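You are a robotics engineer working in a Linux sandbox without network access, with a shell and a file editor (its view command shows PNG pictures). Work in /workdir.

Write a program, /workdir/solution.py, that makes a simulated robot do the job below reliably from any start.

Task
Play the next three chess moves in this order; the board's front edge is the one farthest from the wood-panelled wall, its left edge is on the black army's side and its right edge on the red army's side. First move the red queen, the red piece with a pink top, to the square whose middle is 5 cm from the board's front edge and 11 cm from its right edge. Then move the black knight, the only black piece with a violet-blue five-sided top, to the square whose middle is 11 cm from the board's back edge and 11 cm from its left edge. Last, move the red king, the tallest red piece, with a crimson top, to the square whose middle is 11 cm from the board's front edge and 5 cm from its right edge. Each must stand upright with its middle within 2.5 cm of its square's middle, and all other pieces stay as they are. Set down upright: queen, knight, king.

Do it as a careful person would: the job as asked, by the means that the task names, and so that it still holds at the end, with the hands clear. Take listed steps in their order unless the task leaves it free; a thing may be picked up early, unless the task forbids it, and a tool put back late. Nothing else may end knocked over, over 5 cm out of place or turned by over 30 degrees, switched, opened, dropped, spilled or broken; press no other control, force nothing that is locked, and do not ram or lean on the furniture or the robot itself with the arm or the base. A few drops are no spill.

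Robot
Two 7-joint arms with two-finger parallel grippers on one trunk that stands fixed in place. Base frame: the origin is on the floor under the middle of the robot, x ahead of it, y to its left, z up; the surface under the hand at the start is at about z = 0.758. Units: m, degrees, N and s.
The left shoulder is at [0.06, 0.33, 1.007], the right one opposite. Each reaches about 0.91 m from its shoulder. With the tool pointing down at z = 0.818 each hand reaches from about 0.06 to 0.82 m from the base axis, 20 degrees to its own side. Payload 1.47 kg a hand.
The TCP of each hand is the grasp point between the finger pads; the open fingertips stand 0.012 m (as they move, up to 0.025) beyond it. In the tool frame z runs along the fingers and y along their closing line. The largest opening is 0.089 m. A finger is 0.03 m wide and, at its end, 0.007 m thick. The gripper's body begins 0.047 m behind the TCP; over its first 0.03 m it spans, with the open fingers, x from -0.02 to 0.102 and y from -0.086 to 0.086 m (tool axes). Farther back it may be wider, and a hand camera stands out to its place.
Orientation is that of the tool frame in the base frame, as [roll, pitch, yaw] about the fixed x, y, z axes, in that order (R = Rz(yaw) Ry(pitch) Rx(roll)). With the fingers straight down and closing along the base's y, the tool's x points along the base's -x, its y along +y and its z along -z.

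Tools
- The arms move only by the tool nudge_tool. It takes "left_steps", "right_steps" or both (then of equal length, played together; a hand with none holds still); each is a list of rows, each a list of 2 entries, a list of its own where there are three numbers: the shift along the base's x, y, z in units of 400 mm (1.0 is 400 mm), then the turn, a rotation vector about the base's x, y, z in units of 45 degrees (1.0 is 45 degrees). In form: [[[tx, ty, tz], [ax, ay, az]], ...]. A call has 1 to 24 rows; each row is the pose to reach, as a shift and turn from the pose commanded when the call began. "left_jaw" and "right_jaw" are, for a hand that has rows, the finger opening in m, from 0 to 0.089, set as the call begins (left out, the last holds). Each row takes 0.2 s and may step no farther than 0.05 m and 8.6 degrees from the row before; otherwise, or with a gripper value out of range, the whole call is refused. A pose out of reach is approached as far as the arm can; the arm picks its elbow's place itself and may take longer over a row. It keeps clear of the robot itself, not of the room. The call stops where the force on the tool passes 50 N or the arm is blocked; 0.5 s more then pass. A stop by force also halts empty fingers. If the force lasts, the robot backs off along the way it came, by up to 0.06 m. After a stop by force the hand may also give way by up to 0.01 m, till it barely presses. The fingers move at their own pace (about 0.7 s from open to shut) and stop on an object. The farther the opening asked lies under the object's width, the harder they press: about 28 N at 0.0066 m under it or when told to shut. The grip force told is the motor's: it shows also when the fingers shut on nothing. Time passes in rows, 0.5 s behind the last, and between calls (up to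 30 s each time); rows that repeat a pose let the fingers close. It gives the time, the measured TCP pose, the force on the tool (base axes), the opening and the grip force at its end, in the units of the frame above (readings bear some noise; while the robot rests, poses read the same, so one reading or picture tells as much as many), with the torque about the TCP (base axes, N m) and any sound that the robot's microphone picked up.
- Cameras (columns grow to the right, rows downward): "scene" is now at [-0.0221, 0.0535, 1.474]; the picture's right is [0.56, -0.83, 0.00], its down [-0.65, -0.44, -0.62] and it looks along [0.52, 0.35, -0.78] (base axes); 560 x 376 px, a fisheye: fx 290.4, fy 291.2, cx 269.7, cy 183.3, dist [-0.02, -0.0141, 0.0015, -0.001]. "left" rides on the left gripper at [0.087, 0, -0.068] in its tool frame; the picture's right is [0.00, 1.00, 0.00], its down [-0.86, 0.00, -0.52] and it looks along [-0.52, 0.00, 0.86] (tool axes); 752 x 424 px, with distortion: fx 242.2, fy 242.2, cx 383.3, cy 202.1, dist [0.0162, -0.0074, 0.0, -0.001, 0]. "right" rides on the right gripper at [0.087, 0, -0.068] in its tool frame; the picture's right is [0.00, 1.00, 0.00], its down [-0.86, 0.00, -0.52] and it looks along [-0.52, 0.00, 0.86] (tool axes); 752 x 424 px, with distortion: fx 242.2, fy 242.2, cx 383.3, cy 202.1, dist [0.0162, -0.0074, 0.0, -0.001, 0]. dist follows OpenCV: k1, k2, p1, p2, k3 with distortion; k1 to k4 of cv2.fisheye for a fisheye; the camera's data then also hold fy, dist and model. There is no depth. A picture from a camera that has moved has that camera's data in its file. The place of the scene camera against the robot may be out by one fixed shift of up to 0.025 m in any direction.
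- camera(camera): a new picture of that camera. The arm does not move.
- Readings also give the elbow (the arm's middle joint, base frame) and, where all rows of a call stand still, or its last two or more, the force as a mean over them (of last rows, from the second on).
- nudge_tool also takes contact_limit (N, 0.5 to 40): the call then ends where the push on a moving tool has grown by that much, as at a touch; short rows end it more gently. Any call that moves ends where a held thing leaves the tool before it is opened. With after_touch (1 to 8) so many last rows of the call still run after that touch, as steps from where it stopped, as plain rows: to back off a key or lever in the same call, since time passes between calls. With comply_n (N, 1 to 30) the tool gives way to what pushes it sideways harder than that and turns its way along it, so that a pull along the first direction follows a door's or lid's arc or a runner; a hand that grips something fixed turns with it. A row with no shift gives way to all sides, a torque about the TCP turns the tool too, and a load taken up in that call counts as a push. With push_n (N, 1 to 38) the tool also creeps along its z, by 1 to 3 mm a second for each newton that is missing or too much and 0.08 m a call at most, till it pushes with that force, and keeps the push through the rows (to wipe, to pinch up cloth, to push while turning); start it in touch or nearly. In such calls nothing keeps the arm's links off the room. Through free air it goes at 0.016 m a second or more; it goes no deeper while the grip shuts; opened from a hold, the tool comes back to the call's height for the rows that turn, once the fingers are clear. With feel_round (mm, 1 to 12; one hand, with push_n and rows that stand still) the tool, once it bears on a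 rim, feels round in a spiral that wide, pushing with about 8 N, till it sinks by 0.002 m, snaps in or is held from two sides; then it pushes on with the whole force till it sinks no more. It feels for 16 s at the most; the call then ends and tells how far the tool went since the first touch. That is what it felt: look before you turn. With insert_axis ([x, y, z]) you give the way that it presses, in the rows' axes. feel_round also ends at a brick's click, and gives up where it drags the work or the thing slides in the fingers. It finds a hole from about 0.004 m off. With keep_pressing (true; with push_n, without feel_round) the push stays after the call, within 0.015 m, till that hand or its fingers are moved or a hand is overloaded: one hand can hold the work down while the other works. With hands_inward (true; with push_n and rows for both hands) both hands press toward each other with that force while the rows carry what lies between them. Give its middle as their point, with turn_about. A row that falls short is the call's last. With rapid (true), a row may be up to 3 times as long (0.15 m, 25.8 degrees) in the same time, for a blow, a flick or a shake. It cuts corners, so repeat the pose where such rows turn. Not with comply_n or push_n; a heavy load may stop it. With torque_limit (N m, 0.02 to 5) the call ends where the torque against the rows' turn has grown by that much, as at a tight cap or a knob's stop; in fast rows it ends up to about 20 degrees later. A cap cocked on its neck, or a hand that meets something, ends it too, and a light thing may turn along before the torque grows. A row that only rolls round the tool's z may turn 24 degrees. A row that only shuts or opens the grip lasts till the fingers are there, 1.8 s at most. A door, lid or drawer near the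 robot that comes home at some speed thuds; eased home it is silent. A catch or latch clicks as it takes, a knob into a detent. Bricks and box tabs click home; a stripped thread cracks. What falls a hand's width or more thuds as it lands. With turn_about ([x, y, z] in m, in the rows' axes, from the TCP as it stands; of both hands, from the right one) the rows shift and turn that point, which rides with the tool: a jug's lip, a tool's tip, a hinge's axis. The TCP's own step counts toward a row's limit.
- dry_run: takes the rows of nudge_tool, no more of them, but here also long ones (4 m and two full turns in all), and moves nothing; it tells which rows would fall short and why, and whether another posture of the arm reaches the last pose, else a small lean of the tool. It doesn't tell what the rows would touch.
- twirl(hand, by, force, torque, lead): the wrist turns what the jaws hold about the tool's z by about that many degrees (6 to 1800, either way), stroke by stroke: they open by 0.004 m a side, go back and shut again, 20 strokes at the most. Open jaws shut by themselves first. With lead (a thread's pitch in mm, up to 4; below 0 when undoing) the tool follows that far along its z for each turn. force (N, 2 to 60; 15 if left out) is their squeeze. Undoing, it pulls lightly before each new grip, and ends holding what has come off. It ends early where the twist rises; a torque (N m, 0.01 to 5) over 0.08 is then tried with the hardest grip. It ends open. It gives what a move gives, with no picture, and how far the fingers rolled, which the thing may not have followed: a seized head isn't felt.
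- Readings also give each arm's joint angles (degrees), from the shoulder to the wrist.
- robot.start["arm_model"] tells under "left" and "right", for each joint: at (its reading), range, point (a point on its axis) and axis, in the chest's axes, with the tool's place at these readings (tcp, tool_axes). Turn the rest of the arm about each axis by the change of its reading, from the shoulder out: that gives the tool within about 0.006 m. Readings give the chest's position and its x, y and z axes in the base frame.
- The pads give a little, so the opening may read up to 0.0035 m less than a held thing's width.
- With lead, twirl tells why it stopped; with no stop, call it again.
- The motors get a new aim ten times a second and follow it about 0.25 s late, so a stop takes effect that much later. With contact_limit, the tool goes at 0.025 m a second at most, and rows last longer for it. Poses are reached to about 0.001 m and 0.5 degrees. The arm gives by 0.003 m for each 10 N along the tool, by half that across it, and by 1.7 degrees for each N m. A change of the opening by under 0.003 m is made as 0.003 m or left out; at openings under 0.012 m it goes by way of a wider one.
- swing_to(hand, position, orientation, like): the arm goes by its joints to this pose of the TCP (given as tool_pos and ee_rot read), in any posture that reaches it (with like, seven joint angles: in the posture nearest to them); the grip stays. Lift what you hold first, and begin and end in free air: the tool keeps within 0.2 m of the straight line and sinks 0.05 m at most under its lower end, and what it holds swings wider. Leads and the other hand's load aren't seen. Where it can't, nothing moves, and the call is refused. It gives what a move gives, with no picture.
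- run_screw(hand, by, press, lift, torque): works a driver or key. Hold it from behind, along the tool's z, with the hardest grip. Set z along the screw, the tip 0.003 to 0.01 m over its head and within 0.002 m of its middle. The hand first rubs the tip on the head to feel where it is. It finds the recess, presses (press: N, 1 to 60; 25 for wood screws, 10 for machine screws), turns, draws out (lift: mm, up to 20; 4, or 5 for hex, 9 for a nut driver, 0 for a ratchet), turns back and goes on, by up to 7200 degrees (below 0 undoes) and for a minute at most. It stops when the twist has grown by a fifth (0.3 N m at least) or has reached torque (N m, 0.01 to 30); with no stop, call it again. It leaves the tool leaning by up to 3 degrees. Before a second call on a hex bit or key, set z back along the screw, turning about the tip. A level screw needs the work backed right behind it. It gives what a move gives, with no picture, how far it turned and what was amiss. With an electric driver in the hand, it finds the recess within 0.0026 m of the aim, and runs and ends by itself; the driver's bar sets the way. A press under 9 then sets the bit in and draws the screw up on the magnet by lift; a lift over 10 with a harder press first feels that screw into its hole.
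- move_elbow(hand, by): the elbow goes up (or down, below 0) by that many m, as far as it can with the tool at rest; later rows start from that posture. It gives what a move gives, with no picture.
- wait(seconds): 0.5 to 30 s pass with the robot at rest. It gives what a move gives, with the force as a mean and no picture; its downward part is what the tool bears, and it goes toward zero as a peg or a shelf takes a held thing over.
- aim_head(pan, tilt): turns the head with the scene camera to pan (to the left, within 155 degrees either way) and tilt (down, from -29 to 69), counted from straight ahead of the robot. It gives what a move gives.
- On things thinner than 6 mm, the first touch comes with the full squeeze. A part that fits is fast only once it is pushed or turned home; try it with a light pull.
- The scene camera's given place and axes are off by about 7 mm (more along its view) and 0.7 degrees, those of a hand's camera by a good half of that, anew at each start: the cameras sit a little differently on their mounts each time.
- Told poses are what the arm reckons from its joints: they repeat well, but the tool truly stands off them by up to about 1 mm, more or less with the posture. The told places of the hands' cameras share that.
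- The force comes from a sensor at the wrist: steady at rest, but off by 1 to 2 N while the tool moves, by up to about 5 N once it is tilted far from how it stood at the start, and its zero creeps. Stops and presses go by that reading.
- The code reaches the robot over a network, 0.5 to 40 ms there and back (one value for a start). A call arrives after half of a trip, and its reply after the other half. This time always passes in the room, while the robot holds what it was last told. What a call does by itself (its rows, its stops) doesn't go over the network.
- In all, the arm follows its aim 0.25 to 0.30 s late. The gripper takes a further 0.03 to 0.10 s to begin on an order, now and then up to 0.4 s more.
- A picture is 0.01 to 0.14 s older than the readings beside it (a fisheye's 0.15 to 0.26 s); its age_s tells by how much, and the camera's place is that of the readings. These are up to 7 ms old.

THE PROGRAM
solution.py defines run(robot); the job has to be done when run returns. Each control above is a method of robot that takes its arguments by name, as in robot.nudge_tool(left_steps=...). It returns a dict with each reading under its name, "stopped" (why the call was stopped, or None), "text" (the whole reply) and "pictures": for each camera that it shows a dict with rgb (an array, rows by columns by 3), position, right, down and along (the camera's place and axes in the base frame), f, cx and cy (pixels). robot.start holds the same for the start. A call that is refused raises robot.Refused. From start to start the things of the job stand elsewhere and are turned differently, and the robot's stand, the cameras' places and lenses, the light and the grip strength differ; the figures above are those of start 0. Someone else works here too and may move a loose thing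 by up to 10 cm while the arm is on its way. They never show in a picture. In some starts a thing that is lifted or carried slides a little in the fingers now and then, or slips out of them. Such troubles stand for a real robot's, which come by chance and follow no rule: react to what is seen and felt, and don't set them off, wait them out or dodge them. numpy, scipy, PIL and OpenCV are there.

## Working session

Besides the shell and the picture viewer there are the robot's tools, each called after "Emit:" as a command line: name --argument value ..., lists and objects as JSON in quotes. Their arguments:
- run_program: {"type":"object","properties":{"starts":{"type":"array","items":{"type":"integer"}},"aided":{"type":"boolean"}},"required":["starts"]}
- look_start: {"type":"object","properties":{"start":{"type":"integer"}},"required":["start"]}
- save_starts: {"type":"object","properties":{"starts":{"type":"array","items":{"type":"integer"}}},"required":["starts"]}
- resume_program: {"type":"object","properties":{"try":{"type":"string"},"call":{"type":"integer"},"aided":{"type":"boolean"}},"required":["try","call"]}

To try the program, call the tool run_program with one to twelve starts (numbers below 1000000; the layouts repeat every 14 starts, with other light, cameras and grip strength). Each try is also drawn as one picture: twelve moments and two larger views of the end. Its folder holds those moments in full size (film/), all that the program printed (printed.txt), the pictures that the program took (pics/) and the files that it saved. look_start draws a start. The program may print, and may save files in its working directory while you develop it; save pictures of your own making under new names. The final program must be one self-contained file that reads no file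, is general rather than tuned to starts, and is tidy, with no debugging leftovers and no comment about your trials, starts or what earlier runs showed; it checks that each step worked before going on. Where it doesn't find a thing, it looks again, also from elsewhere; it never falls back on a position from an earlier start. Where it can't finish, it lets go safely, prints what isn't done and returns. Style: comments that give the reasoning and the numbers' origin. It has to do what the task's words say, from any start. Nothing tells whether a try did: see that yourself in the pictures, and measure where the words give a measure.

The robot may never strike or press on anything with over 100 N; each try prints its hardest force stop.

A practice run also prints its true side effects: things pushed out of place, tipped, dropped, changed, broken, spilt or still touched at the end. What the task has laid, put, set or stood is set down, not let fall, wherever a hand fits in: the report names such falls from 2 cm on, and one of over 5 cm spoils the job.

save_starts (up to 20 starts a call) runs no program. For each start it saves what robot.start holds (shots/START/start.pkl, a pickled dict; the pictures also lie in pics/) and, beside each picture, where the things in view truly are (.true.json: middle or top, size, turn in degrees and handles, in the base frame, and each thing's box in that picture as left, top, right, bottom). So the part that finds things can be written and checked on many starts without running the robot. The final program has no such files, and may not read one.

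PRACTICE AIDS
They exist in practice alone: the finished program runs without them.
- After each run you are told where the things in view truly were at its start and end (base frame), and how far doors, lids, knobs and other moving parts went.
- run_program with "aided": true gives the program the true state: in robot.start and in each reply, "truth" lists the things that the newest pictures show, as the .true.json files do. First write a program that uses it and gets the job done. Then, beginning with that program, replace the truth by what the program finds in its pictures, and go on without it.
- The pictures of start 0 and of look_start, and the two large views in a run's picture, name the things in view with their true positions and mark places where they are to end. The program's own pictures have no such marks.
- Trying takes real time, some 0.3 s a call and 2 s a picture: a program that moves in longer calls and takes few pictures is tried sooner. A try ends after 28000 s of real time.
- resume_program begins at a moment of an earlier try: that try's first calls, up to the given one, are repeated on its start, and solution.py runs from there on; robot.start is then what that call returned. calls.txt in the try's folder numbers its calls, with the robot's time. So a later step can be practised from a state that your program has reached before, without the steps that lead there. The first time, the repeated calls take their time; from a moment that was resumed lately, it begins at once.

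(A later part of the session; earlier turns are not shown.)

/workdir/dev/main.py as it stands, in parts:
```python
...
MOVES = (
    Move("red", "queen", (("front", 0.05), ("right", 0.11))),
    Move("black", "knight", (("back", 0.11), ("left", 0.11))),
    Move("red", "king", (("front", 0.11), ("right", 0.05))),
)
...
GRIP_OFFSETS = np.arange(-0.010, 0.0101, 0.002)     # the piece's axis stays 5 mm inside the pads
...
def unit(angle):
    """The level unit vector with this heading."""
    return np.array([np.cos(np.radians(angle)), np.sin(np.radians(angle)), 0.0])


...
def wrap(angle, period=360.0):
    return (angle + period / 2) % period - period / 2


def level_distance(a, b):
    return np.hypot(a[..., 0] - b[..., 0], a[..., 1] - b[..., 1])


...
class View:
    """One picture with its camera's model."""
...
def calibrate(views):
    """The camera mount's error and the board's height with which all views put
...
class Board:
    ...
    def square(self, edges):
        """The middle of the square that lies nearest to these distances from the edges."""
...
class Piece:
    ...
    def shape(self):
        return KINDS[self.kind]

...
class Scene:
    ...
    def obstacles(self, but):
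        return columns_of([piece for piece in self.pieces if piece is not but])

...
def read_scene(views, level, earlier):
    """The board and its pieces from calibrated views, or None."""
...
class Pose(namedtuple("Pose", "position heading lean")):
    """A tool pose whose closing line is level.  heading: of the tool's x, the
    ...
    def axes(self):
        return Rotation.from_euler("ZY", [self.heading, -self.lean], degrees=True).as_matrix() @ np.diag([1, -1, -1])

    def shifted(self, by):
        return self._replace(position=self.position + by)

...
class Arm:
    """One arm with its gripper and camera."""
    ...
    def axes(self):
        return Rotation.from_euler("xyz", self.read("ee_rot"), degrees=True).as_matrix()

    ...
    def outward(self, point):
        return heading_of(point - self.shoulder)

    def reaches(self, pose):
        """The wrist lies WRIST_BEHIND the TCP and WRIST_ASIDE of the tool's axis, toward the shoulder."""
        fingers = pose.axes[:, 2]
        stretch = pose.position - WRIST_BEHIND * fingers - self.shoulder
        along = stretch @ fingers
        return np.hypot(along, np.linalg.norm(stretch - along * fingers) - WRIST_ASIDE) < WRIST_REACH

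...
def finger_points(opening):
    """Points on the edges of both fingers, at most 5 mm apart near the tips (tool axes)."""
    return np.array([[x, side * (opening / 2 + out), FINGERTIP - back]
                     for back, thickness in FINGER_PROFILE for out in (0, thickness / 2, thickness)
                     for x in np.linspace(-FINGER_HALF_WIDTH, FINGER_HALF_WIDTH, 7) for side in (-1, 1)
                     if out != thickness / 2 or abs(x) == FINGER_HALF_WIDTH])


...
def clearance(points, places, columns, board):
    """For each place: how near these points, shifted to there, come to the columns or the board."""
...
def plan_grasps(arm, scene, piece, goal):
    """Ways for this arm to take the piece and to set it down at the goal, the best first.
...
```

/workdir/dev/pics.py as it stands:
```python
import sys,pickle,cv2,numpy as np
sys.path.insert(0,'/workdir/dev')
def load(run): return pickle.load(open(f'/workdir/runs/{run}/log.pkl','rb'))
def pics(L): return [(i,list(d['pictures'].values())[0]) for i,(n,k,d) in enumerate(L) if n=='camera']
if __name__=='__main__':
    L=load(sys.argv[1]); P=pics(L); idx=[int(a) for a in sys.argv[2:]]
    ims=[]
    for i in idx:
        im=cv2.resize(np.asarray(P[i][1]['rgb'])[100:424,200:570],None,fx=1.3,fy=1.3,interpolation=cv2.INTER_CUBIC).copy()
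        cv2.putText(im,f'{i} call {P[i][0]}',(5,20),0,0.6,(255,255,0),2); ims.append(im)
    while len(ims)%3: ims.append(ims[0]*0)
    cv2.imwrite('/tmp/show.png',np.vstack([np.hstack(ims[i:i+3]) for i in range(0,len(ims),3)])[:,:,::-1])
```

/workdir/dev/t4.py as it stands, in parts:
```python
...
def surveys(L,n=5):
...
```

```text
start 500009: the program ran to its end; ended at 194 s after 118 calls; force stops 0; side effects: none; picture: runs/016_start500009/film.png
truly, at the start (base frame, m): chess square g5 top [0.63, -0.016, 0.778], turned -90.0 degrees; chess knight middle [0.656, 0.047, 0.798], turned -78.0 degrees; chess square d4 top [0.712, 0.016, 0.778], turned -90.0 degrees; chess king middle [0.685, -0.101, 0.803], turned -48.0 degrees; chess square e7 top [0.686, -0.072, 0.778], turned -90.0 degrees; chess rook middle [0.604, -0.102, 0.795], turned -91.0 degrees; chess knight middle [0.632, -0.103, 0.798], turned -60.0 degrees; chess rook middle [0.596, 0.098, 0.795], turned -90.0 degrees; chess bishop middle [0.657, -0.1, 0.798], turned -4.0 degrees; usb plug middle [0.573, 0.228, 0.762], turned -124.0 degrees; chess pawn middle [0.604, -0.071, 0.793], turned -98.0 degrees; chess pawn middle [0.601, 0.07, 0.793], turned -52.0 degrees; chess pawn middle [0.628, -0.072, 0.793], turned -140.0 degrees; chess pawn middle [0.656, -0.071, 0.793], turned -35.0 degrees; chess pawn middle [0.627, 0.07, 0.793], turned 60.0 degrees; chess bishop middle [0.659, 0.097, 0.798], turned 2.0 degrees
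truly, at the end (base frame, m): chess queen middle [0.63, -0.017, 0.801], turned -31.0 degrees; chess square g5 top [0.63, -0.016, 0.778], turned -90.0 degrees; chess knight middle [0.713, 0.017, 0.798], turned -78.0 degrees; chess square d4 top [0.712, 0.016, 0.778], turned -90.0 degrees; chess king middle [0.684, -0.072, 0.803], turned -45.0 degrees; chess square e7 top [0.686, -0.072, 0.778], turned -90.0 degrees; usb lead middle [0.722, 0.307, 0.76]; usb plug middle [0.573, 0.228, 0.762], turned -124.0 degrees; clock rocker middle [0.813, -0.6, 0.787], turned to 6.0 degrees (shut -6.0, open 6.0); clock battery lid middle [0.85, -0.6, 0.787], turned to -0.0 degrees (shut 0.0, open 110.0); chess clock middle [0.82, -0.6, 0.764], turned -90.0 degrees; chess knight middle [0.632, -0.103, 0.798], turned -60.0 degrees; chess king middle [0.686, 0.104, 0.803], turned -10.0 degrees; chess rook middle [0.604, -0.102, 0.795], turned -91.0 degrees; chess bishop middle [0.657, -0.1, 0.798], turned -4.0 degrees; chess rook middle [0.596, 0.098, 0.795], turned -90.0 degrees
truly, parts that move: clock start key slides from 0 (shut) to 2 (open) mm: -0 at the start, -0 to -0 on the way, -0 at the end; clock minutes key slides from 0 (shut) to 2 (open) mm: -0 at the start, -0 to -0 on the way, -0 at the end; clock rocker turns from -6 (shut) to 6 (open) degrees: 6 at the start, 6 to 6 on the way, 6 at the end; clock clear key slides from 0 (shut) to 2 (open) mm: -0 at the start, -0 to -0 on the way, -0 at the end; clock battery lid turns from 0 (shut) to 110 (open) degrees: -0 at the start, -0 to -0 on the way, -0 at the end; chess board half turns from 0 (shut) to 180 (open) degrees: 0 at the start, 0 to 0 on the way, 0 at the end
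 S l 31 [121, 66, 29]
 S r 31 [122, 66, 30]
queen 715,-103,779 r h8 l5 up25 |20.9 1|20.9 0|20.9 0|20.9 0|20.9 0|down -0.1 True S r 31 [2, 66, 30]
knight 654,47,779 l h-90 l20 up15 |20.3 2|20.3 1|20.3 0|down 0.6 True S l 31 [2, 1, 29]
king 684,-101,777 r h5 l0 up15 |19.7 1|19.7 -0|19.7 -0|down 0.4 True S r 31 [2, 1, 1]
The red queen's move is done.
The black knight's move is done.
The red king's move is done.

start 640777: the program ran to its end; ended at 194 s after 118 calls; force stops 0; side effects: none; picture: runs/016_start640777/film.png
truly, at the start (base frame, m): chess queen middle [0.714, -0.102, 0.801], turned -31.0 degrees; chess square g5 top [0.63, -0.016, 0.778], turned -90.0 degrees; chess knight middle [0.656, 0.047, 0.798], turned -78.0 degrees; chess square d4 top [0.712, 0.016, 0.778], turned -90.0 degrees; chess king middle [0.685, -0.101, 0.803], turned -48.0 degrees; chess square e7 top [0.686, -0.072, 0.778], turned -90.0 degrees; chess rook middle [0.596, 0.098, 0.795], turned -90.0 degrees; chess pawn middle [0.601, 0.07, 0.793], turned -52.0 degrees; chess pawn middle [0.627, 0.07, 0.793], turned 60.0 degrees; chess rook middle [0.604, -0.102, 0.795], turned -91.0 degrees; chess knight middle [0.632, -0.103, 0.798], turned -60.0 degrees; chess bishop middle [0.659, 0.097, 0.798], turned 2.0 degrees; chess pawn middle [0.654, 0.072, 0.793], turned -60.0 degrees; usb plug middle [0.573, 0.228, 0.762], turned -124.0 degrees; chess bishop middle [0.657, -0.1, 0.798], turned -4.0 degrees; chess king middle [0.686, 0.104, 0.803], turned -10.0 degrees
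truly, at the end (base frame, m): chess queen middle [0.628, -0.016, 0.801], turned -32.0 degrees; chess square g5 top [0.63, -0.016, 0.778], turned -90.0 degrees; chess knight middle [0.712, 0.02, 0.798], turned -89.0 degrees; chess square d4 top [0.712, 0.016, 0.778], turned -90.0 degrees; chess king middle [0.686, -0.072, 0.803], turned -47.0 degrees; chess square e7 top [0.686, -0.072, 0.778], turned -90.0 degrees; usb lead middle [0.722, 0.307, 0.76]; clock start key middle [0.786, -0.555, 0.787], slid to -0.0 (shut 0.0, open 0.002); usb plug middle [0.573, 0.228, 0.762], turned -124.0 degrees; clock minutes key middle [0.786, -0.6, 0.787], slid to -0.0 (shut 0.0, open 0.002); clock rocker middle [0.813, -0.6, 0.787], turned to 6.0 degrees (shut -6.0, open 6.0); clock clear key middle [0.786, -0.645, 0.787], slid to -0.0 (shut 0.0, open 0.002); clock battery lid middle [0.85, -0.6, 0.787], turned to -0.0 degrees (shut 0.0, open 110.0); chess clock middle [0.82, -0.6, 0.764], turned -90.0 degrees; chess knight middle [0.632, -0.103, 0.798], turned -60.0 degrees; chess king middle [0.686, 0.104, 0.803], turned -10.0 degrees
truly, parts that move: clock start key slides from 0 (shut) to 2 (open) mm: -0 at the start, -0 to -0 on the way, -0 at the end; clock minutes key slides from 0 (shut) to 2 (open) mm: -0 at the start, -0 to -0 on the way, -0 at the end; clock rocker turns from -6 (shut) to 6 (open) degrees: 6 at the start, 6 to 6 on the way, 6 at the end; clock clear key slides from 0 (shut) to 2 (open) mm: -0 at the start, -0 to -0 on the way, -0 at the end; clock battery lid turns from 0 (shut) to 110 (open) degrees: -0 at the start, -0 to -0 on the way, -0 at the end; chess board half turns from 0 (shut) to 180 (open) degrees: 0 at the start, 0 to 0 on the way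, 0 at the end
 S l 31 [121, 66, 29]
 S r 31 [121, 66, 29]
queen 714,-102,777 r h8 l5 up25 |20.7 0|20.7 0|20.7 1|20.7 -0|20.7 -0|down 0.2 True S r 31 [0, 66, 29]
knight 654,47,777 l h-90 l20 up15 |19.7 -1|19.7 -6|19.7 -6|down -0.2 True S l 31 [1, 5, 29]
king 686,-101,777 r h5 l0 up15 |19.7 -0|19.7 0|19.7 -0|down 0.0 True S r 31 [0, 4, 0]
The red queen's move is done.
The black knight's move is done.
The red king's move is done.

start 731954: the program ran to its end; ended at 189 s after 118 calls; force stops 0; side effects: none; picture: runs/016_start731954/film.png
truly, at the start (base frame, m): chess queen middle [0.714, -0.052, 0.801], turned -31.0 degrees; chess square g5 top [0.63, 0.034, 0.778], turned -90.0 degrees; chess knight middle [0.656, 0.097, 0.798], turned -78.0 degrees; chess square d4 top [0.712, 0.066, 0.778], turned -90.0 degrees; chess king middle [0.685, -0.051, 0.803], turned -48.0 degrees; chess square e7 top [0.686, -0.022, 0.778], turned -90.0 degrees; chess rook middle [0.596, 0.148, 0.795], turned -90.0 degrees; chess pawn middle [0.601, 0.12, 0.793], turned -52.0 degrees; chess pawn middle [0.627, 0.12, 0.793], turned 60.0 degrees; chess rook middle [0.604, -0.052, 0.795], turned -91.0 degrees; chess bishop middle [0.659, 0.147, 0.798], turned 2.0 degrees; chess knight middle [0.632, -0.053, 0.798], turned -60.0 degrees; chess pawn middle [0.604, -0.021, 0.793], turned -98.0 degrees; usb plug middle [0.573, 0.278, 0.762], turned -124.0 degrees; chess pawn middle [0.654, 0.122, 0.793], turned -60.0 degrees; chess pawn middle [0.628, -0.022, 0.793], turned -140.0 degrees
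truly, at the end (base frame, m): chess queen middle [0.633, 0.033, 0.801], turned -56.0 degrees; chess square g5 top [0.63, 0.034, 0.778], turned -90.0 degrees; chess knight middle [0.714, 0.068, 0.798], turned -79.0 degrees; chess square d4 top [0.712, 0.066, 0.778], turned -90.0 degrees; chess king middle [0.685, -0.023, 0.803], turned -48.0 degrees; chess square e7 top [0.686, -0.022, 0.778], turned -90.0 degrees; usb lead middle [0.722, 0.357, 0.76]; clock start key middle [0.786, -0.505, 0.787], slid to -0.0 (shut 0.0, open 0.002); usb plug middle [0.573, 0.278, 0.762], turned -124.0 degrees; clock minutes key middle [0.786, -0.55, 0.787], slid to -0.0 (shut 0.0, open 0.002); clock rocker middle [0.813, -0.55, 0.787], turned to 6.0 degrees (shut -6.0, open 6.0); clock clear key middle [0.786, -0.595, 0.787], slid to -0.0 (shut 0.0, open 0.002); clock battery lid middle [0.85, -0.55, 0.787], turned to -0.0 degrees (shut 0.0, open 110.0); chess clock middle [0.82, -0.55, 0.764], turned -90.0 degrees; chess king middle [0.686, 0.154, 0.803], turned -10.0 degrees; chess bishop middle [0.659, 0.147, 0.798], turned 2.0 degrees
truly, parts that move: clock start key slides from 0 (shut) to 2 (open) mm: -0 at the start, -0 to -0 on the way, -0 at the end; clock minutes key slides from 0 (shut) to 2 (open) mm: -0 at the start, -0 to -0 on the way, -0 at the end; clock rocker turns from -6 (shut) to 6 (open) degrees: 6 at the start, 6 to 6 on the way, 6 at the end; clock clear key slides from 0 (shut) to 2 (open) mm: -0 at the start, -0 to -0 on the way, -0 at the end; clock battery lid turns from 0 (shut) to 110 (open) degrees: -0 at the start, -0 to -0 on the way, -0 at the end; chess board half turns from 0 (shut) to 180 (open) degrees: 0 at the start, 0 to 0 on the way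, 0 at the end
 S l 31 [121, 66, 29]
 S r 31 [121, 66, 29]
queen 714,-51,777 r h4 l10 up19 |20.8 1|20.8 1|20.8 1|20.8 1|17.9 22|down 20.1 True S r 31 [4, 66, 29]
knight 655,97,778 l h-90 l10 up15 |20.4 0|20.4 1|20.4 -0|down 0.1 True S l 31 [4, 2, 29]
king 685,-51,777 r h5 l5 up15 |19.6 -0|19.6 -0|19.6 0|down 0.1 True S r 31 [4, 1, 1]
The red queen's move is done.
The black knight's move is done.
The red king's move is done.

start 888888: the program ran to its end; ended at 190 s after 116 calls; force stops 0; side effects: none; picture: runs/016_start888888/film.png
truly, at the start (base frame, m): chess queen middle [0.714, -0.052, 0.801], turned -31.0 degrees; chess square g5 top [0.63, 0.034, 0.778], turned -90.0 degrees; chess knight middle [0.656, 0.097, 0.798], turned -78.0 degrees; chess square d4 top [0.712, 0.066, 0.778], turned -90.0 degrees; chess king middle [0.685, -0.051, 0.803], turned -48.0 degrees; chess square e7 top [0.686, -0.022, 0.778], turned -90.0 degrees; chess rook middle [0.596, 0.148, 0.795], turned -90.0 degrees; chess pawn middle [0.601, 0.12, 0.793], turned -52.0 degrees; chess pawn middle [0.627, 0.12, 0.793], turned 60.0 degrees; chess rook middle [0.604, -0.052, 0.795], turned -91.0 degrees; chess bishop middle [0.659, 0.147, 0.798], turned 2.0 degrees; chess pawn middle [0.604, -0.021, 0.793], turned -98.0 degrees; chess knight middle [0.632, -0.053, 0.798], turned -60.0 degrees; chess pawn middle [0.654, 0.122, 0.793], turned -60.0 degrees; usb plug middle [0.573, 0.278, 0.762], turned -124.0 degrees; chess pawn middle [0.628, -0.022, 0.793], turned -140.0 degrees
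truly, at the end (base frame, m): chess queen middle [0.629, 0.035, 0.801], turned -60.0 degrees; chess square g5 top [0.63, 0.034, 0.778], turned -90.0 degrees; chess knight middle [0.714, 0.065, 0.798], turned -78.0 degrees; chess square d4 top [0.712, 0.066, 0.778], turned -90.0 degrees; chess king middle [0.685, -0.021, 0.803], turned -47.0 degrees; chess square e7 top [0.686, -0.022, 0.778], turned -90.0 degrees; usb lead middle [0.722, 0.357, 0.76]; usb plug middle [0.573, 0.278, 0.762], turned -124.0 degrees; clock minutes key middle [0.786, -0.55, 0.787], slid to -0.0 (shut 0.0, open 0.002); clock rocker middle [0.813, -0.55, 0.787], turned to 6.0 degrees (shut -6.0, open 6.0); clock clear key middle [0.786, -0.595, 0.787], slid to -0.0 (shut 0.0, open 0.002); clock battery lid middle [0.85, -0.55, 0.787], turned to -0.0 degrees (shut 0.0, open 110.0); chess clock middle [0.82, -0.55, 0.764], turned -90.0 degrees; chess king middle [0.686, 0.154, 0.803], turned -10.0 degrees; chess bishop middle [0.659, 0.147, 0.798], turned 2.0 degrees; chess rook middle [0.596, 0.148, 0.795], turned -90.0 degrees
truly, parts that move: clock start key slides from 0 (shut) to 2 (open) mm: -0 at the start, -0 to -0 on the way, -0 at the end; clock minutes key slides from 0 (shut) to 2 (open) mm: -0 at the start, -0 to -0 on the way, -0 at the end; clock rocker turns from -6 (shut) to 6 (open) degrees: 6 at the start, 6 to 6 on the way, 6 at the end; clock clear key slides from 0 (shut) to 2 (open) mm: -0 at the start, -0 to -0 on the way, -0 at the end; clock battery lid turns from 0 (shut) to 110 (open) degrees: -0 at the start, -0 to -0 on the way, -0 at the end; chess board half turns from 0 (shut) to 180 (open) degrees: 0 at the start, 0 to 0 on the way, 0 at the end
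 S l 31 [121, 66, 29]
 S r 31 [121, 66, 30]
queen 713,-54,778 r h8 l5 up25 |20.6 0|20.6 0|20.6 0|19.6 -0|19.6 -0|down 0.4 True S r 31 [1, 66, 30]
knight 655,96,778 l h-90 l15 up15 |20.3 1|20.3 -0|20.3 0|down 0.1 True S l 31 [1, 1, 29]
king 684,-51,777 r h5 l5 up15 |19.6 1|19.6 0|down 0.3 True S r 31 [1, 1, 1]
The red queen's move is done.
The black knight's move is done.
The red king's move is done.

start 999331: the program ran to its end; ended at 193 s after 118 calls; force stops 0; side effects: none; picture: runs/016_start999331/film.png
truly, at the start (base frame, m): chess queen middle [0.714, -0.102, 0.801], turned -31.0 degrees; chess square g5 top [0.63, -0.016, 0.778], turned -90.0 degrees; chess knight middle [0.656, 0.047, 0.798], turned -78.0 degrees; chess square d4 top [0.712, 0.016, 0.778], turned -90.0 degrees; chess king middle [0.685, -0.101, 0.803], turned -48.0 degrees; chess square e7 top [0.686, -0.072, 0.778], turned -90.0 degrees; chess rook middle [0.596, 0.098, 0.795], turned -90.0 degrees; chess bishop middle [0.659, 0.097, 0.798], turned 2.0 degrees; usb plug middle [0.573, 0.228, 0.762], turned -124.0 degrees; chess pawn middle [0.601, 0.07, 0.793], turned -52.0 degrees; chess king middle [0.686, 0.104, 0.803], turned -10.0 degrees; chess pawn middle [0.627, 0.07, 0.793], turned 60.0 degrees; chess pawn middle [0.654, 0.072, 0.793], turned -60.0 degrees; chess queen middle [0.712, 0.105, 0.801], turned -60.0 degrees; chess pawn middle [0.681, 0.071, 0.793], turned 0.0 degrees; chess pawn middle [0.708, 0.07, 0.793], turned 30.0 degrees
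truly, at the end (base frame, m): chess queen middle [0.63, -0.016, 0.801], turned -32.0 degrees; chess square g5 top [0.63, -0.016, 0.778], turned -90.0 degrees; chess knight middle [0.713, 0.016, 0.798], turned -79.0 degrees; chess square d4 top [0.712, 0.016, 0.778], turned -90.0 degrees; chess king middle [0.686, -0.071, 0.803], turned -48.0 degrees; chess square e7 top [0.686, -0.072, 0.778], turned -90.0 degrees; usb lead middle [0.722, 0.307, 0.76]; clock start key middle [0.786, -0.555, 0.787], slid to -0.0 (shut 0.0, open 0.002); usb plug middle [0.573, 0.228, 0.762], turned -124.0 degrees; clock minutes key middle [0.786, -0.6, 0.787], slid to -0.0 (shut 0.0, open 0.002); clock rocker middle [0.813, -0.6, 0.787], turned to 6.0 degrees (shut -6.0, open 6.0); clock clear key middle [0.786, -0.645, 0.787], slid to -0.0 (shut 0.0, open 0.002); clock battery lid middle [0.85, -0.6, 0.787], turned to -0.0 degrees (shut 0.0, open 110.0); chess clock middle [0.82, -0.6, 0.764], turned -90.0 degrees; chess knight middle [0.632, -0.103, 0.798], turned -60.0 degrees; chess king middle [0.686, 0.104, 0.803], turned -10.0 degrees
truly, parts that move: clock minutes key slides from 0 (shut) to 2 (open) mm: -0 at the start, -0 to -0 on the way, -0 at the end; clock rocker turns from -6 (shut) to 6 (open) degrees: 6 at the start, 6 to 6 on the way, 6 at the end; clock clear key slides from 0 (shut) to 2 (open) mm: -0 at the start, -0 to -0 on the way, -0 at the end; clock battery lid turns from 0 (shut) to 110 (open) degrees: -0 at the start, -0 to -0 on the way, -0 at the end; chess board half turns from 0 (shut) to 180 (open) degrees: 0 at the start, 0 to 0 on the way, 0 at the end; clock start key slides from 0 (shut) to 2 (open) mm: -0 at the start, -0 to -0 on the way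, -0 at the end
 S l 31 [121, 66, 29]
 S r 31 [121, 66, 30]
queen 714,-102,777 r h8 l5 up25 |20.8 -0|20.8 -0|20.8 -0|20.8 0|20.8 -0|down 0.2 True S r 31 [1, 66, 30]
knight 653,47,778 l h-90 l20 up15 |20.5 0|20.5 0|20.5 -1|down -0.1 True S l 31 [1, 1, 29]
king 685,-100,777 r h5 l0 up15 |19.5 -1|19.5 -0|19.5 -0|down 0.3 True S r 31 [1, 1, 1]
The red queen's move is done.
The black knight's move is done.
The red king's move is done.
```

```bash
cd /workdir && cat > dev/ev.py <<'EOF'
import sys,glob,os; sys.path.insert(0,'/workdir/dev')
from pics import *
tot={}
for run in sorted(sum([glob.glob('runs/'+a+'*') for a in sys.argv[1:]],[])):
    try: L=load(os.path.basename(run))
    except Exception: continue
    held=None; n=0
    for i,(nm,k,d) in enumerate(L):
        if nm!='nudge_tool': continue
        side='left' if 'left_steps' in k else 'right'
        jaw=k.get(side+'_jaw')
        if jaw==0: held=(d[side+'_width'],d['time'],d[side+'_tool_pos']); t0=d['time']; w0=held[0]; n+=1; ev=0; f0=d[side+'_grip_force']
        elif jaw is not None:
            if held: tot.setdefault((n,round(w0*2000)/2),[]).append((held[1]-t0,ev))
            held=None
        elif held:
            w=d[side+'_width']
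            if abs(w-held[0])>0.00025:
                ev+=1
                print(run[5:],'grip',n,'call',i,'t+%.1f..%.1f'%(held[1]-t0,d['time']-t0),'w %.1f->%.1f'%(held[0]*1e3,w*1e3),'F',f0,d[side+'_grip_force'],'move',((np.array(d[side+'_tool_pos'])-held[2])*1e3).round(),d['stopped'] and d['stopped'][:25])
            held=(w,d['time'],d[side+'_tool_pos'])
for k in sorted(tot): v=np.array(tot[k]); print(k,len(v),'secs %.0f'%v[:,0].sum(),'events',v[:,1].sum())
EOF
python dev/ev.py 009 010 011 012 016; python - <<'EOF'
import sys; sys.path.insert(0,'/workdir/dev')
from pics import *
L=load('016_start731954'); print([(j,i) for j,(i,p) in enumerate(pics(L)) if 28<i<52])
EOF
python dev/pics.py 016_start731954 12 13 15 16 17 18
```

```text
010_start10 grip 1 call 26 t+2.1..7.5 w 20.4->19.6 F 28.0 27.8 move [-75.  80.  -1.] None
010_start12 grip 1 call 29 t+8.9..14.2 w 20.9->18.6 F 23.4 22.2 move [  1.   0. -24.] stopped in row 23 (right 
010_start12 grip 3 call 97 t+0.0..1.7 w 19.8->19.4 F 22.5 22.8 move [-0. -1. 15.] None
010_start7 grip 1 call 24 t+0.0..2.0 w 20.3->18.5 F 21.9 21.9 move [ 0.  0. 24.] None
012_start21 grip 1 call 29 t+8.4..10.9 w 20.8->19.2 F 23.9 23.9 move [-22.  21.   1.] None
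012_start21 grip 1 call 33 t+14.0..19.5 w 19.2->18.8 F 23.9 23.7 move [  0.   1. -24.] stopped in row 24 (right 
016_start123456 grip 2 call 56 t+1.6..4.7 w 20.4->19.5 F 28.1 27.4 move [ 27. -16.   2.] None
016_start640777 grip 2 call 68 t+0.0..1.8 w 20.4->19.7 F 26.9 27.2 move [-0. -0. 15.] None
016_start731954 grip 1 call 44 t+11.4..14.0 w 20.8->17.9 F 28.1 28.0 move [-25.  11.   0.] None
016_start888888 grip 1 call 42 t+7.9..10.3 w 20.6->19.6 F 27.8 28.1 move [-21.  20.  -0.] None
016_start888888 grip 1 call 46 t+13.5..19.2 w 19.6->19.2 F 27.8 27.3 move [  1.   1. -25.] stopped in row 24 (right 
(1, 20.5) 13 secs 230 events 4.0
(1, 21.0) 26 secs 428 events 4.0
(2, 20.0) 1 secs 10 events 0.0
(2, 20.5) 38 secs 407 events 2.0
(3, 19.5) 33 secs 301 events 0.0
(3, 20.0) 1 secs 8 events 1.0
[(11, 32), (12, 34), (13, 37), (14, 39), (15, 41), (16, 43), (17, 45), (18, 51)]
```

View /tmp/show.png

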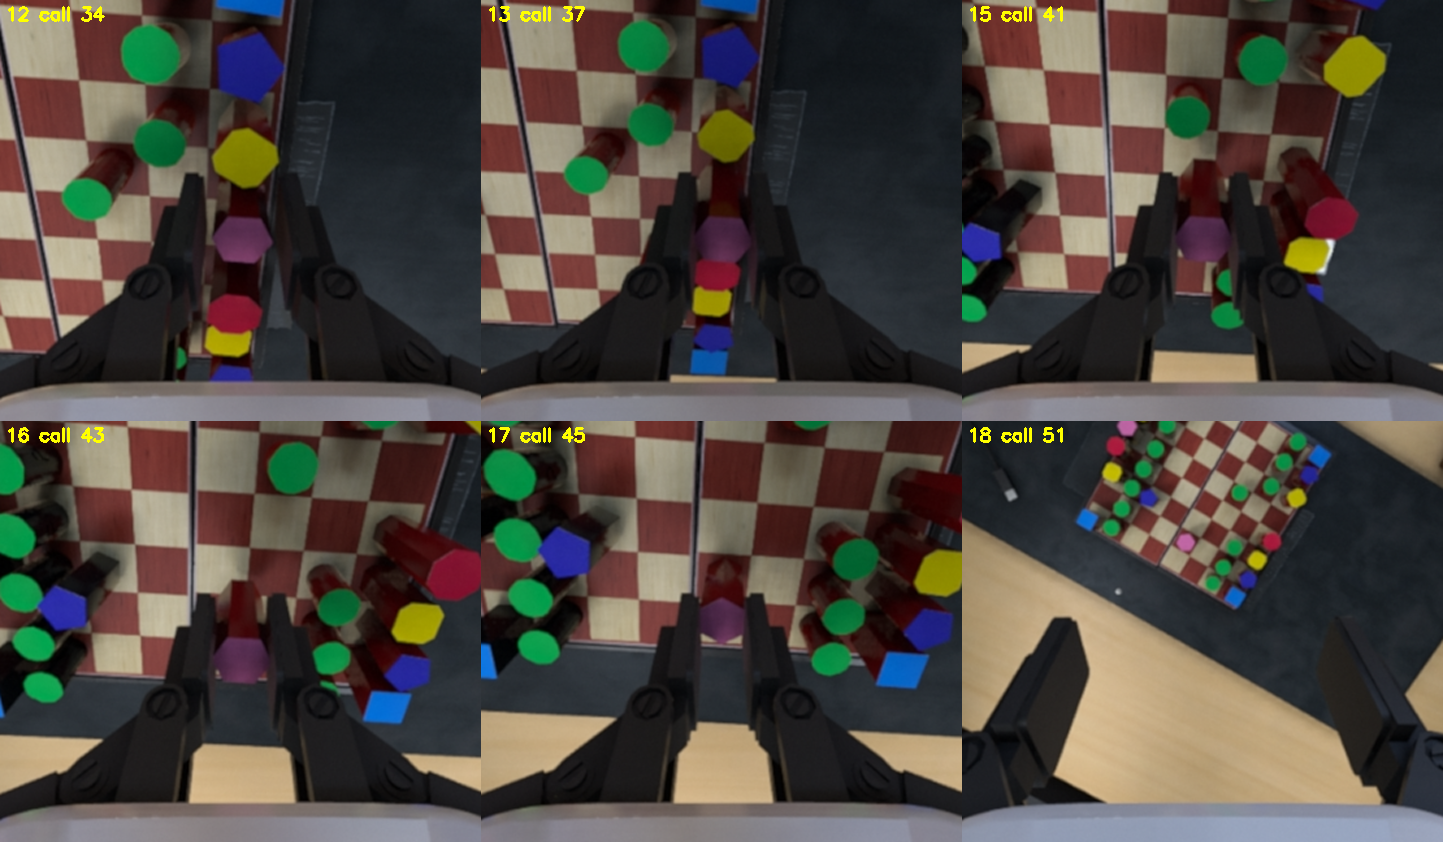

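```bash
cd /workdir && cat > dev/t10.py <<'EOF'
import sys; sys.path.insert(0,'/workdir/dev')
from pics import *
import main as m, t4, numpy as np
for run in ['016_start731954','016_start640777','016_start123456']:
    L=load(run); side,P=[x for x in t4.surveys(L) if x[0]=='right'][0]
    V=[m.View(p) for p in P]; err,level=m.calibrate(V); sc=m.read_scene(V,level,None)
    class R: start=pickle.load(open('/workdir/shots/100/start.pkl','rb'))
    arms=[m.Arm(R,s) for s in ('left','right')]
    print(run)
    for mv in m.MOVES:
        piece=sc.movers[mv]; goal=sc.board.square(mv.edges); shape=piece.shape
        per=180/shape.sides if shape.sides%2 else 360/shape.sides
        for arm in arms:
            out=[]
            for heading in np.arange(-130,131,1.0):
                off=m.wrap(heading+90-piece.corner-180/shape.sides,per)
                if abs(off)>0.5 or abs(heading-arm.outward(goal))>105: continue
                res=[]
                for depth in (0.022,0.016,0.012):
                  best=(-9,)
                  for lean in range(0,36,5):
                    pose=m.Pose(piece.top,heading,lean)
                    far=pose.shifted(-m.FINGERTIP*pose.axes[:,2]+0.01*m.unit(arm.outward(piece.foot)))
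                    if not all(arm.reaches(far.shifted(a+m.UP*z)) for a in (np.zeros(3),goal-piece.foot) for z in (-0.03,0.05)): continue
                    picks=piece.top-m.FINGERTIP*pose.axes[:,2]-depth*m.UP+np.outer(m.GRIP_OFFSETS,m.unit(heading))
                    f=m.finger_points(2*(shape.radius*np.cos(np.pi/shape.sides)+m.JAW_PLAY))@pose.axes.T
                    room=m.clearance(f,np.vstack([picks,picks+goal-piece.foot]),sc.obstacles(piece),sc.board).reshape(2,-1).min(0)
                    best=max(best,(round(room.max()*1e3,1),lean,round(m.GRIP_OFFSETS[room.argmax()]*1e3)))
                  res.append(best)
                if res[0][0]>-9 and max(r[0] for r in res)>1.5: out.append('h%d '%heading+' '.join('%.1f(l%d,o%d)'%r for r in res))
            print(' ',piece.kind,arm.side[0],' | '.join(out))
        piece.foot=goal
EOF
python dev/t10.py
```

```text
016_start731954
  queen l 
  queen r 
  knight l h-78 3.4(l10,o10) 5.4(l10,o10) 5.9(l10,o10) | h-42 1.2(l5,o10) 1.8(l5,o10) 2.5(l10,o10) | h30 1.2(l35,o-10) 2.4(l35,o-10) 3.5(l35,o-10)
  knight r h30 1.2(l35,o-10) 2.4(l35,o-10) 3.5(l35,o-10) | h66 6.1(l35,o-10) 7.1(l35,o-10) 9.7(l35,o-10)
  king l h-96 -4.1(l35,o-10) -1.2(l35,o-10) 1.9(l35,o-10) | h-51 -0.2(l10,o10) 0.9(l10,o10) 1.8(l10,o10) | h-6 4.3(l15,o10) 7.4(l15,o10) 9.2(l15,o10)
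  king r h-6 4.3(l15,o10) 8.5(l10,o10) 10.4(l5,o10) | h39 3.8(l5,o10) 4.3(l5,o10) 4.8(l5,o10)
016_start640777
  queen l 
  queen r 
  knight l h-77 2.5(l15,o10) 3.7(l15,o10) 5.0(l15,o10) | h-41 -0.2(l10,o10) 0.9(l10,o10) 2.0(l10,o10) | h31 1.4(l35,o-10) 3.0(l35,o-10) 4.0(l35,o-10)
  knight r h31 1.4(l35,o-10) 3.0(l35,o-10) 4.0(l35,o-10) | h67 6.5(l35,o-10) 7.5(l35,o-10) 10.0(l35,o-10)
  king l h-47 -0.1(l20,o10) 1.1(l20,o10) 2.1(l25,o10) | h-2 5.0(l20,o10) 8.2(l20,o10) 9.6(l20,o10)
  king r h-47 3.2(l0,o10) 3.3(l0,o10) 3.3(l10,o10) | h-2 5.3(l0,o4) 9.1(l15,o10) 11.3(l10,o10) | h43 3.7(l0,o10) 3.7(l0,o10) 3.8(l5,o10)
016_start123456
  queen l 
  queen r 
  knight l h-78 0.8(l20,o8) 2.9(l20,o10) 5.5(l20,o10) | h-42 -0.2(l15,o10) 1.4(l15,o10) 1.6(l15,o10) | h30 1.2(l35,o-10) 2.9(l35,o-10) 3.9(l35,o-10)
  knight r h30 1.2(l35,o-10) 2.9(l35,o-10) 3.9(l35,o-10) | h66 6.5(l35,o-10) 7.4(l35,o-10) 10.0(l35,o-10)
  king l h-5 3.0(l30,o10) 4.3(l30,o10) 6.9(l30,o10)
  king r h-50 2.1(l0,o10) 2.1(l0,o10) 2.4(l10,o10) | h-5 5.0(l0,o4) 8.4(l15,o10) 11.0(l5,o10) | h40 4.9(l0,o10) 4.9(l0,o10) 5.0(l5,o10)
```

```bash
cd /workdir && cat > dev/t11.py <<'EOF'
import sys; sys.path.insert(0,'/workdir/dev')
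from pics import *
import main as m, t4, numpy as np
for run in ['016_start731954']:
    L=load(run); side,P=[x for x in t4.surveys(L) if x[0]=='right'][0]
    V=[m.View(p) for p in P]; err,level=m.calibrate(V); sc=m.read_scene(V,level,None)
    piece=sc.movers[m.MOVES[0]]; print('corner',piece.corner)
    for p in sc.pieces:
        if 0<m.level_distance(p.foot,piece.foot)<0.05: print(p.kind,((p.foot-piece.foot)*1e3).round(1),round(p.corner))
    for opening in (0.029,0.0245,0.019):
        print('opening',opening)
        for heading in (-32,-24,-16,-8,0,8,16,24,28,32):
            res=[]
            for depth in (0.022,0.016,0.013,0.010):
                best=(-99,)
                for lean in (5,10,20):
                    pose=m.Pose(piece.top,heading,lean)
                    picks=piece.top-m.FINGERTIP*pose.axes[:,2]-depth*m.UP+np.outer(m.GRIP_OFFSETS,m.unit(heading))
                    room=m.clearance(m.finger_points(opening)@pose.axes.T,picks,sc.obstacles(piece),sc.board)
                    best=max(best,(round(room.max()*1e3,1),lean,round(m.GRIP_OFFSETS[room.argmax()]*1e3)))
                res.append(best)
            print('  h%d '%heading+' '.join('%.1f(l%d,o%d)'%r for r in res))
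EOF
python dev/t11.py
```

```text
corner 28.57767294880788
pawn [27.3 31.2  0. ] 0
bishop [28.6  0.5 -0. ] 10
king [-29.3   0.9   0. ] 16
opening 0.029
  h-32 -2.1(l5,o0) -1.9(l5,o0) -1.9(l20,o4) -0.6(l20,o6)
  h-24 0.2(l5,o0) 0.3(l5,o0) 0.3(l5,o0) 1.1(l20,o4)
  h-16 2.9(l5,o0) 2.9(l5,o0) 2.9(l5,o0) 2.9(l5,o0)
  h-8 5.2(l5,o0) 5.7(l5,o0) 5.7(l5,o0) 5.7(l5,o0)
  h0 6.7(l5,o-2) 7.1(l5,o-2) 7.8(l5,o0) 8.5(l5,o0)
  h8 4.9(l5,o0) 5.3(l5,o0) 5.3(l5,o0) 5.6(l5,o0)
  h16 1.9(l10,o2) 2.4(l5,o0) 2.4(l5,o0) 2.9(l5,o0)
  h24 -0.8(l5,o0) -0.2(l5,o0) -0.2(l5,o0) 0.4(l20,o6)
  h28 -2.0(l5,o0) -1.4(l5,o0) -1.4(l5,o0) -0.6(l20,o6)
  h32 -2.8(l5,o0) -2.2(l5,o0) -1.7(l5,o0) -0.6(l20,o6)
opening 0.0245
  h-32 -1.9(l5,o0) -1.9(l5,o0) -1.9(l20,o4) -0.6(l20,o6)
  h-24 -0.3(l5,o0) -0.0(l5,o0) -0.0(l5,o0) 0.6(l20,o4)
  h-16 2.0(l5,o0) 2.0(l5,o0) 2.0(l5,o0) 2.0(l5,o0)
  h-8 4.4(l5,o0) 4.4(l5,o0) 4.4(l5,o0) 4.4(l5,o0)
  h0 6.4(l5,o0) 6.8(l5,o0) 6.8(l5,o0) 7.0(l5,o0)
  h8 3.5(l5,o0) 4.1(l5,o0) 4.1(l5,o0) 4.4(l5,o0)
  h16 1.0(l5,o0) 1.6(l5,o0) 1.6(l5,o0) 2.1(l5,o0)
  h24 -1.0(l5,o0) -0.4(l5,o0) -0.4(l5,o0) 0.1(l5,o0)
  h28 -1.7(l5,o0) -1.1(l5,o0) -1.1(l5,o0) -0.6(l20,o6)
  h32 -2.4(l5,o0) -2.0(l5,o0) -1.8(l5,o0) -0.6(l20,o6)
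opening 0.019
  h-32 -2.0(l5,o0) -1.7(l5,o0) -1.7(l5,o0) -0.6(l20,o6)
  h-24 -0.2(l5,o0) 0.1(l5,o0) 0.1(l5,o0) 0.7(l20,o4)
  h-16 1.2(l5,o0) 1.5(l5,o0) 1.5(l5,o0) 1.5(l5,o0)
  h-8 3.2(l5,o0) 3.2(l5,o0) 3.2(l5,o0) 3.2(l5,o0)
  h0 4.6(l5,o0) 5.1(l5,o0) 5.1(l5,o0) 5.4(l5,o0)
  h8 2.3(l5,o0) 2.9(l5,o0) 2.9(l5,o0) 3.3(l5,o0)
  h16 0.5(l5,o0) 1.1(l5,o0) 1.1(l5,o0) 1.6(l5,o0)
  h24 -0.5(l5,o0) 0.1(l5,o0) 0.1(l5,o0) 0.4(l5,o0)
  h28 -1.7(l5,o0) -1.2(l5,o0) -1.2(l5,o0) -0.3(l20,o6)
  h32 -3.0(l5,o0) -2.4(l5,o0) -1.8(l5,o0) -0.6(l20,o6)
```

```bash
cd /workdir && python - <<'EOF'
import sys; sys.path.insert(0,'/workdir/dev')
from pics import *
ims=[]
for run in ('016_start640777','016_start123456'):
    L=load(run); P=pics(L)
    grips=[i for i,(n,k,d) in enumerate(L) if k.get('left_jaw')==0 or k.get('right_jaw')==0]
    g=grips[1]; sel=[p for i,p in P if g-2<i<g+8][:4]
    for p in sel: ims.append(cv2.resize(np.asarray(p['rgb'])[200:350,313:453],None,fx=2.5,fy=2.5,interpolation=cv2.INTER_CUBIC))
im=np.vstack([np.hstack(ims[:4]),np.hstack(ims[4:])]); im=(255*(im/255.)**0.6).astype(np.uint8)
cv2.imwrite('/tmp/show.png',im[:,:,::-1])
EOF
```

```text
(no output)
```

View /tmp/show.png

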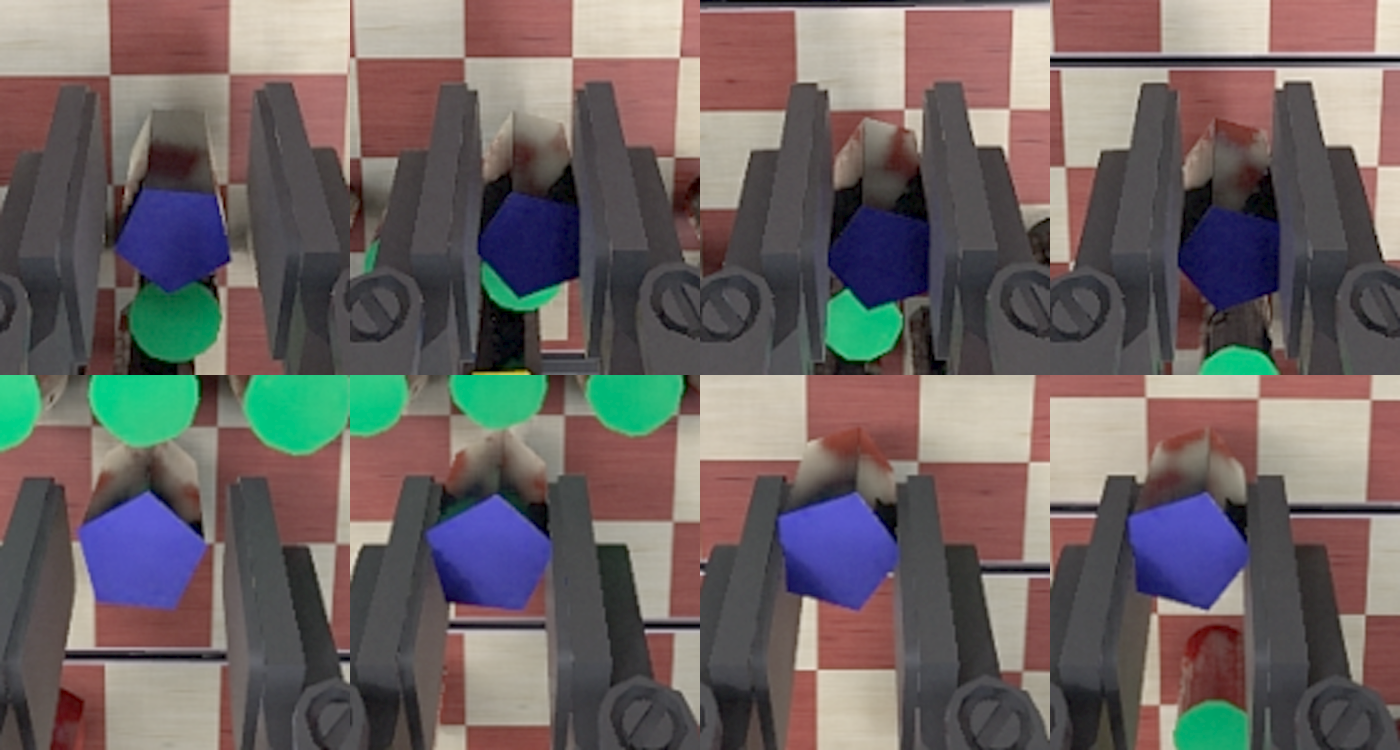

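```bash
cd /workdir && cat > dev/t12.py <<'EOF'
import sys; sys.path.insert(0,'/workdir/dev')
from pics import *
import main as m, t4, numpy as np
class R: start=pickle.load(open('/workdir/shots/100/start.pkl','rb'))
for run in sys.argv[1:]:
    L=load(run); side,P=[x for x in t4.surveys(L) if x[0]=='right'][0]
    V=[m.View(p) for p in P]; err,level=m.calibrate(V); sc=m.read_scene(V,level,None)
    arms=[m.Arm(R,s) for s in ('left','right')]
    print(run)
    for mv in m.MOVES:
        piece=sc.movers[mv]; goal=sc.board.square(mv.edges); shape=piece.shape
        per=180/shape.sides if shape.sides%2 else 360/shape.sides
        for arm in arms:
            out=[];seen=[]
            for g in m.plan_grasps(arm,sc,piece,goal):
                if any(abs(g.pick.heading-h)<10 for h in seen): continue
                seen.append(g.pick.heading)
                tip=g.pick.position+m.FINGERTIP*g.pick.axes[:,2]-piece.top
                room=m.clearance(m.finger_points(g.opening)@g.pick.axes.T,np.array([g.pick.position,g.place.position]),sc.obstacles(piece),sc.board)
                out.append('c%.1f h%.0f l%d d%.0f o%.0f r%.1f/%.1f f%.0f'%(g.cost,g.pick.heading,g.pick.lean,-tip[2]*1e3,tip@m.unit(g.pick.heading)*1e3,*(room*1e3),m.wrap(g.pick.heading+90-piece.corner-180/shape.sides,per)))
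                if len(out)==3: break
            print(' ',piece.kind,arm.side[0],' | '.join(out))
        piece.foot=goal
EOF
python dev/t12.py 016_start731954 016_start640777 016_start123456 016_start384912
```

```text
016_start731954
  queen l c1.6 h-1 l20 d22 o2 r5.1/19.8 f-30 | c8.5 h-13 l20 d10 o2 r3.2/20.0 f18 | c8.6 h11 l20 d16 o4 r2.5/20.0 f-18
  queen r c0.5 h4 l10 d22 o2 r5.3/20.0 f-25 | c0.9 h-8 l10 d19 o0 r4.7/20.0 f23 | c9.6 h16 l10 d22 o2 r2.0/19.1 f-13
  knight l c1.2 h-90 l10 d22 o8 r5.1/20.0 f-12 | c3.8 h-78 l10 d16 o10 r4.2/20.0 f0 | c6.1 h54 l20 d10 o-2 r4.2/19.9 f-12
  knight r c4.9 h85 l30 d13 o0 r5.2/20.0 f-16 | c5.0 h65 l20 d10 o-2 r4.8/20.0 f-0 | c6.0 h53 l20 d10 o-2 r4.1/19.7 f-12
  king l c0.4 h6 l15 d22 o4 r5.7/4.7 f12 | c1.3 h-6 l15 d19 o8 r10.1/4.7 f-0 | c1.4 h18 l15 d22 o8 r5.2/7.8 f-21
  king r c-0.2 h5 l5 d22 o2 r6.2/4.9 f12 | c0.6 h-7 l5 d19 o6 r10.0/4.9 f-0 | c0.7 h17 l5 d22 o6 r5.8/8.5 f-21
016_start640777
  queen l c2.4 h-0 l25 d19 o4 r5.0/20.0 f-30 | c11.6 h-12 l25 d10 o4 r2.6/20.0 f18 | c13.4 h12 l35 d10 o10 r2.8/20.0 f-18
  queen r c0.1 h8 l5 d22 o0 r5.1/20.0 f-21 | c0.2 h-8 l5 d22 o0 r5.3/20.0 f23 | c12.3 h-20 l5 d22 o0 r1.5/20.0 f11
  knight l c2.3 h-90 l20 d19 o10 r5.4/20.0 f-12 | c5.9 h-78 l15 d13 o10 r3.8/20.0 f-0 | c7.5 h46 l30 d13 o-2 r3.6/13.8 f16
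  knight r c3.7 h90 l25 d19 o-4 r4.9/20.0 f-12 | c4.7 h78 l25 d13 o-2 r4.4/20.0 f12 | c4.9 h62 l15 d10 o-2 r4.4/20.0 f-4
  king l c1.0 h2 l20 d22 o8 r8.7/5.4 f4 | c2.1 h14 l25 d22 o10 r5.7/7.6 f16 | c2.5 h-10 l20 d19 o10 r9.5/4.4 f-8
  king r c-0.4 h5 l0 d22 o2 r7.1/6.3 f7 | c0.4 h17 l0 d22 o4 r5.0/7.8 f19 | c0.5 h-7 l0 d19 o4 r9.1/4.6 f-5
016_start123456
  queen l c5.4 h-4 l35 d16 o6 r4.1/20.0 f27 | c15.7 h-16 l35 d10 o8 r2.2/20.0 f15
  queen r c-0.2 h12 l0 d22 o0 r4.9/20.0 f-17 | c0.1 h-12 l0 d22 o-2 r4.8/20.0 f19 | c0.4 h-0 l0 d22 o-2 r7.4/20.0 f-29
  knight l c5.3 h-85 l25 d13 o10 r4.5/20.0 f-7 | c7.5 h-53 l15 d10 o8 r3.6/19.4 f-11 | c8.6 h-73 l20 d13 o10 r3.0/20.0 f5
  knight r c2.8 h87 l15 d22 o-6 r5.1/20.0 f-15 | c4.0 h75 l10 d22 o-10 r5.0/19.1 f9 | c4.8 h63 l15 d10 o-2 r4.5/20.0 f-3
  king l c2.9 h-1 l30 d19 o10 r9.9/4.6 f4 | c3.9 h-13 l25 d16 o10 r8.6/4.2 f-8 | c5.8 h-33 l25 d13 o10 r4.6/4.2 f17
  king r c-0.4 h5 l0 d22 o2 r7.4/6.5 f10 | c0.2 h-7 l0 d19 o4 r9.1/5.0 f-2 | c0.5 h17 l0 d22 o4 r5.3/7.8 f22
016_start384912
  queen l c5.4 h-4 l35 d16 o6 r4.1/20.0 f27 | c16.0 h-16 l35 d10 o8 r2.1/20.0 f15
  queen r c-0.1 h12 l0 d22 o0 r4.9/20.0 f-18 | c0.2 h-12 l0 d22 o-2 r4.8/20.0 f18 | c0.4 h-0 l0 d22 o-2 r7.2/20.0 f-30
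  knight l c5.3 h-85 l25 d13 o10 r4.4/20.0 f-7 | c7.9 h-53 l15 d10 o8 r3.5/19.6 f-11 | c9.0 h-73 l20 d13 o10 r2.9/20.0 f5
  knight r c2.8 h86 l15 d22 o-6 r5.0/20.0 f-16 | c4.0 h74 l10 d22 o-10 r4.8/19.2 f8 | c4.9 h62 l15 d10 o-2 r4.4/20.0 f-4
  king l c3.4 h7 l35 d19 o10 r5.3/5.3 f13 | c5.0 h-5 l30 d16 o10 r9.3/3.9 f1 | c6.3 h-17 l25 d10 o8 r8.2/4.6 f-11
  king r c-0.3 h5 l0 d22 o2 r7.1/6.0 f11 | c0.5 h17 l0 d22 o4 r5.0/7.5 f-22 | c0.6 h-7 l5 d19 o6 r10.1/5.0 f-1
```

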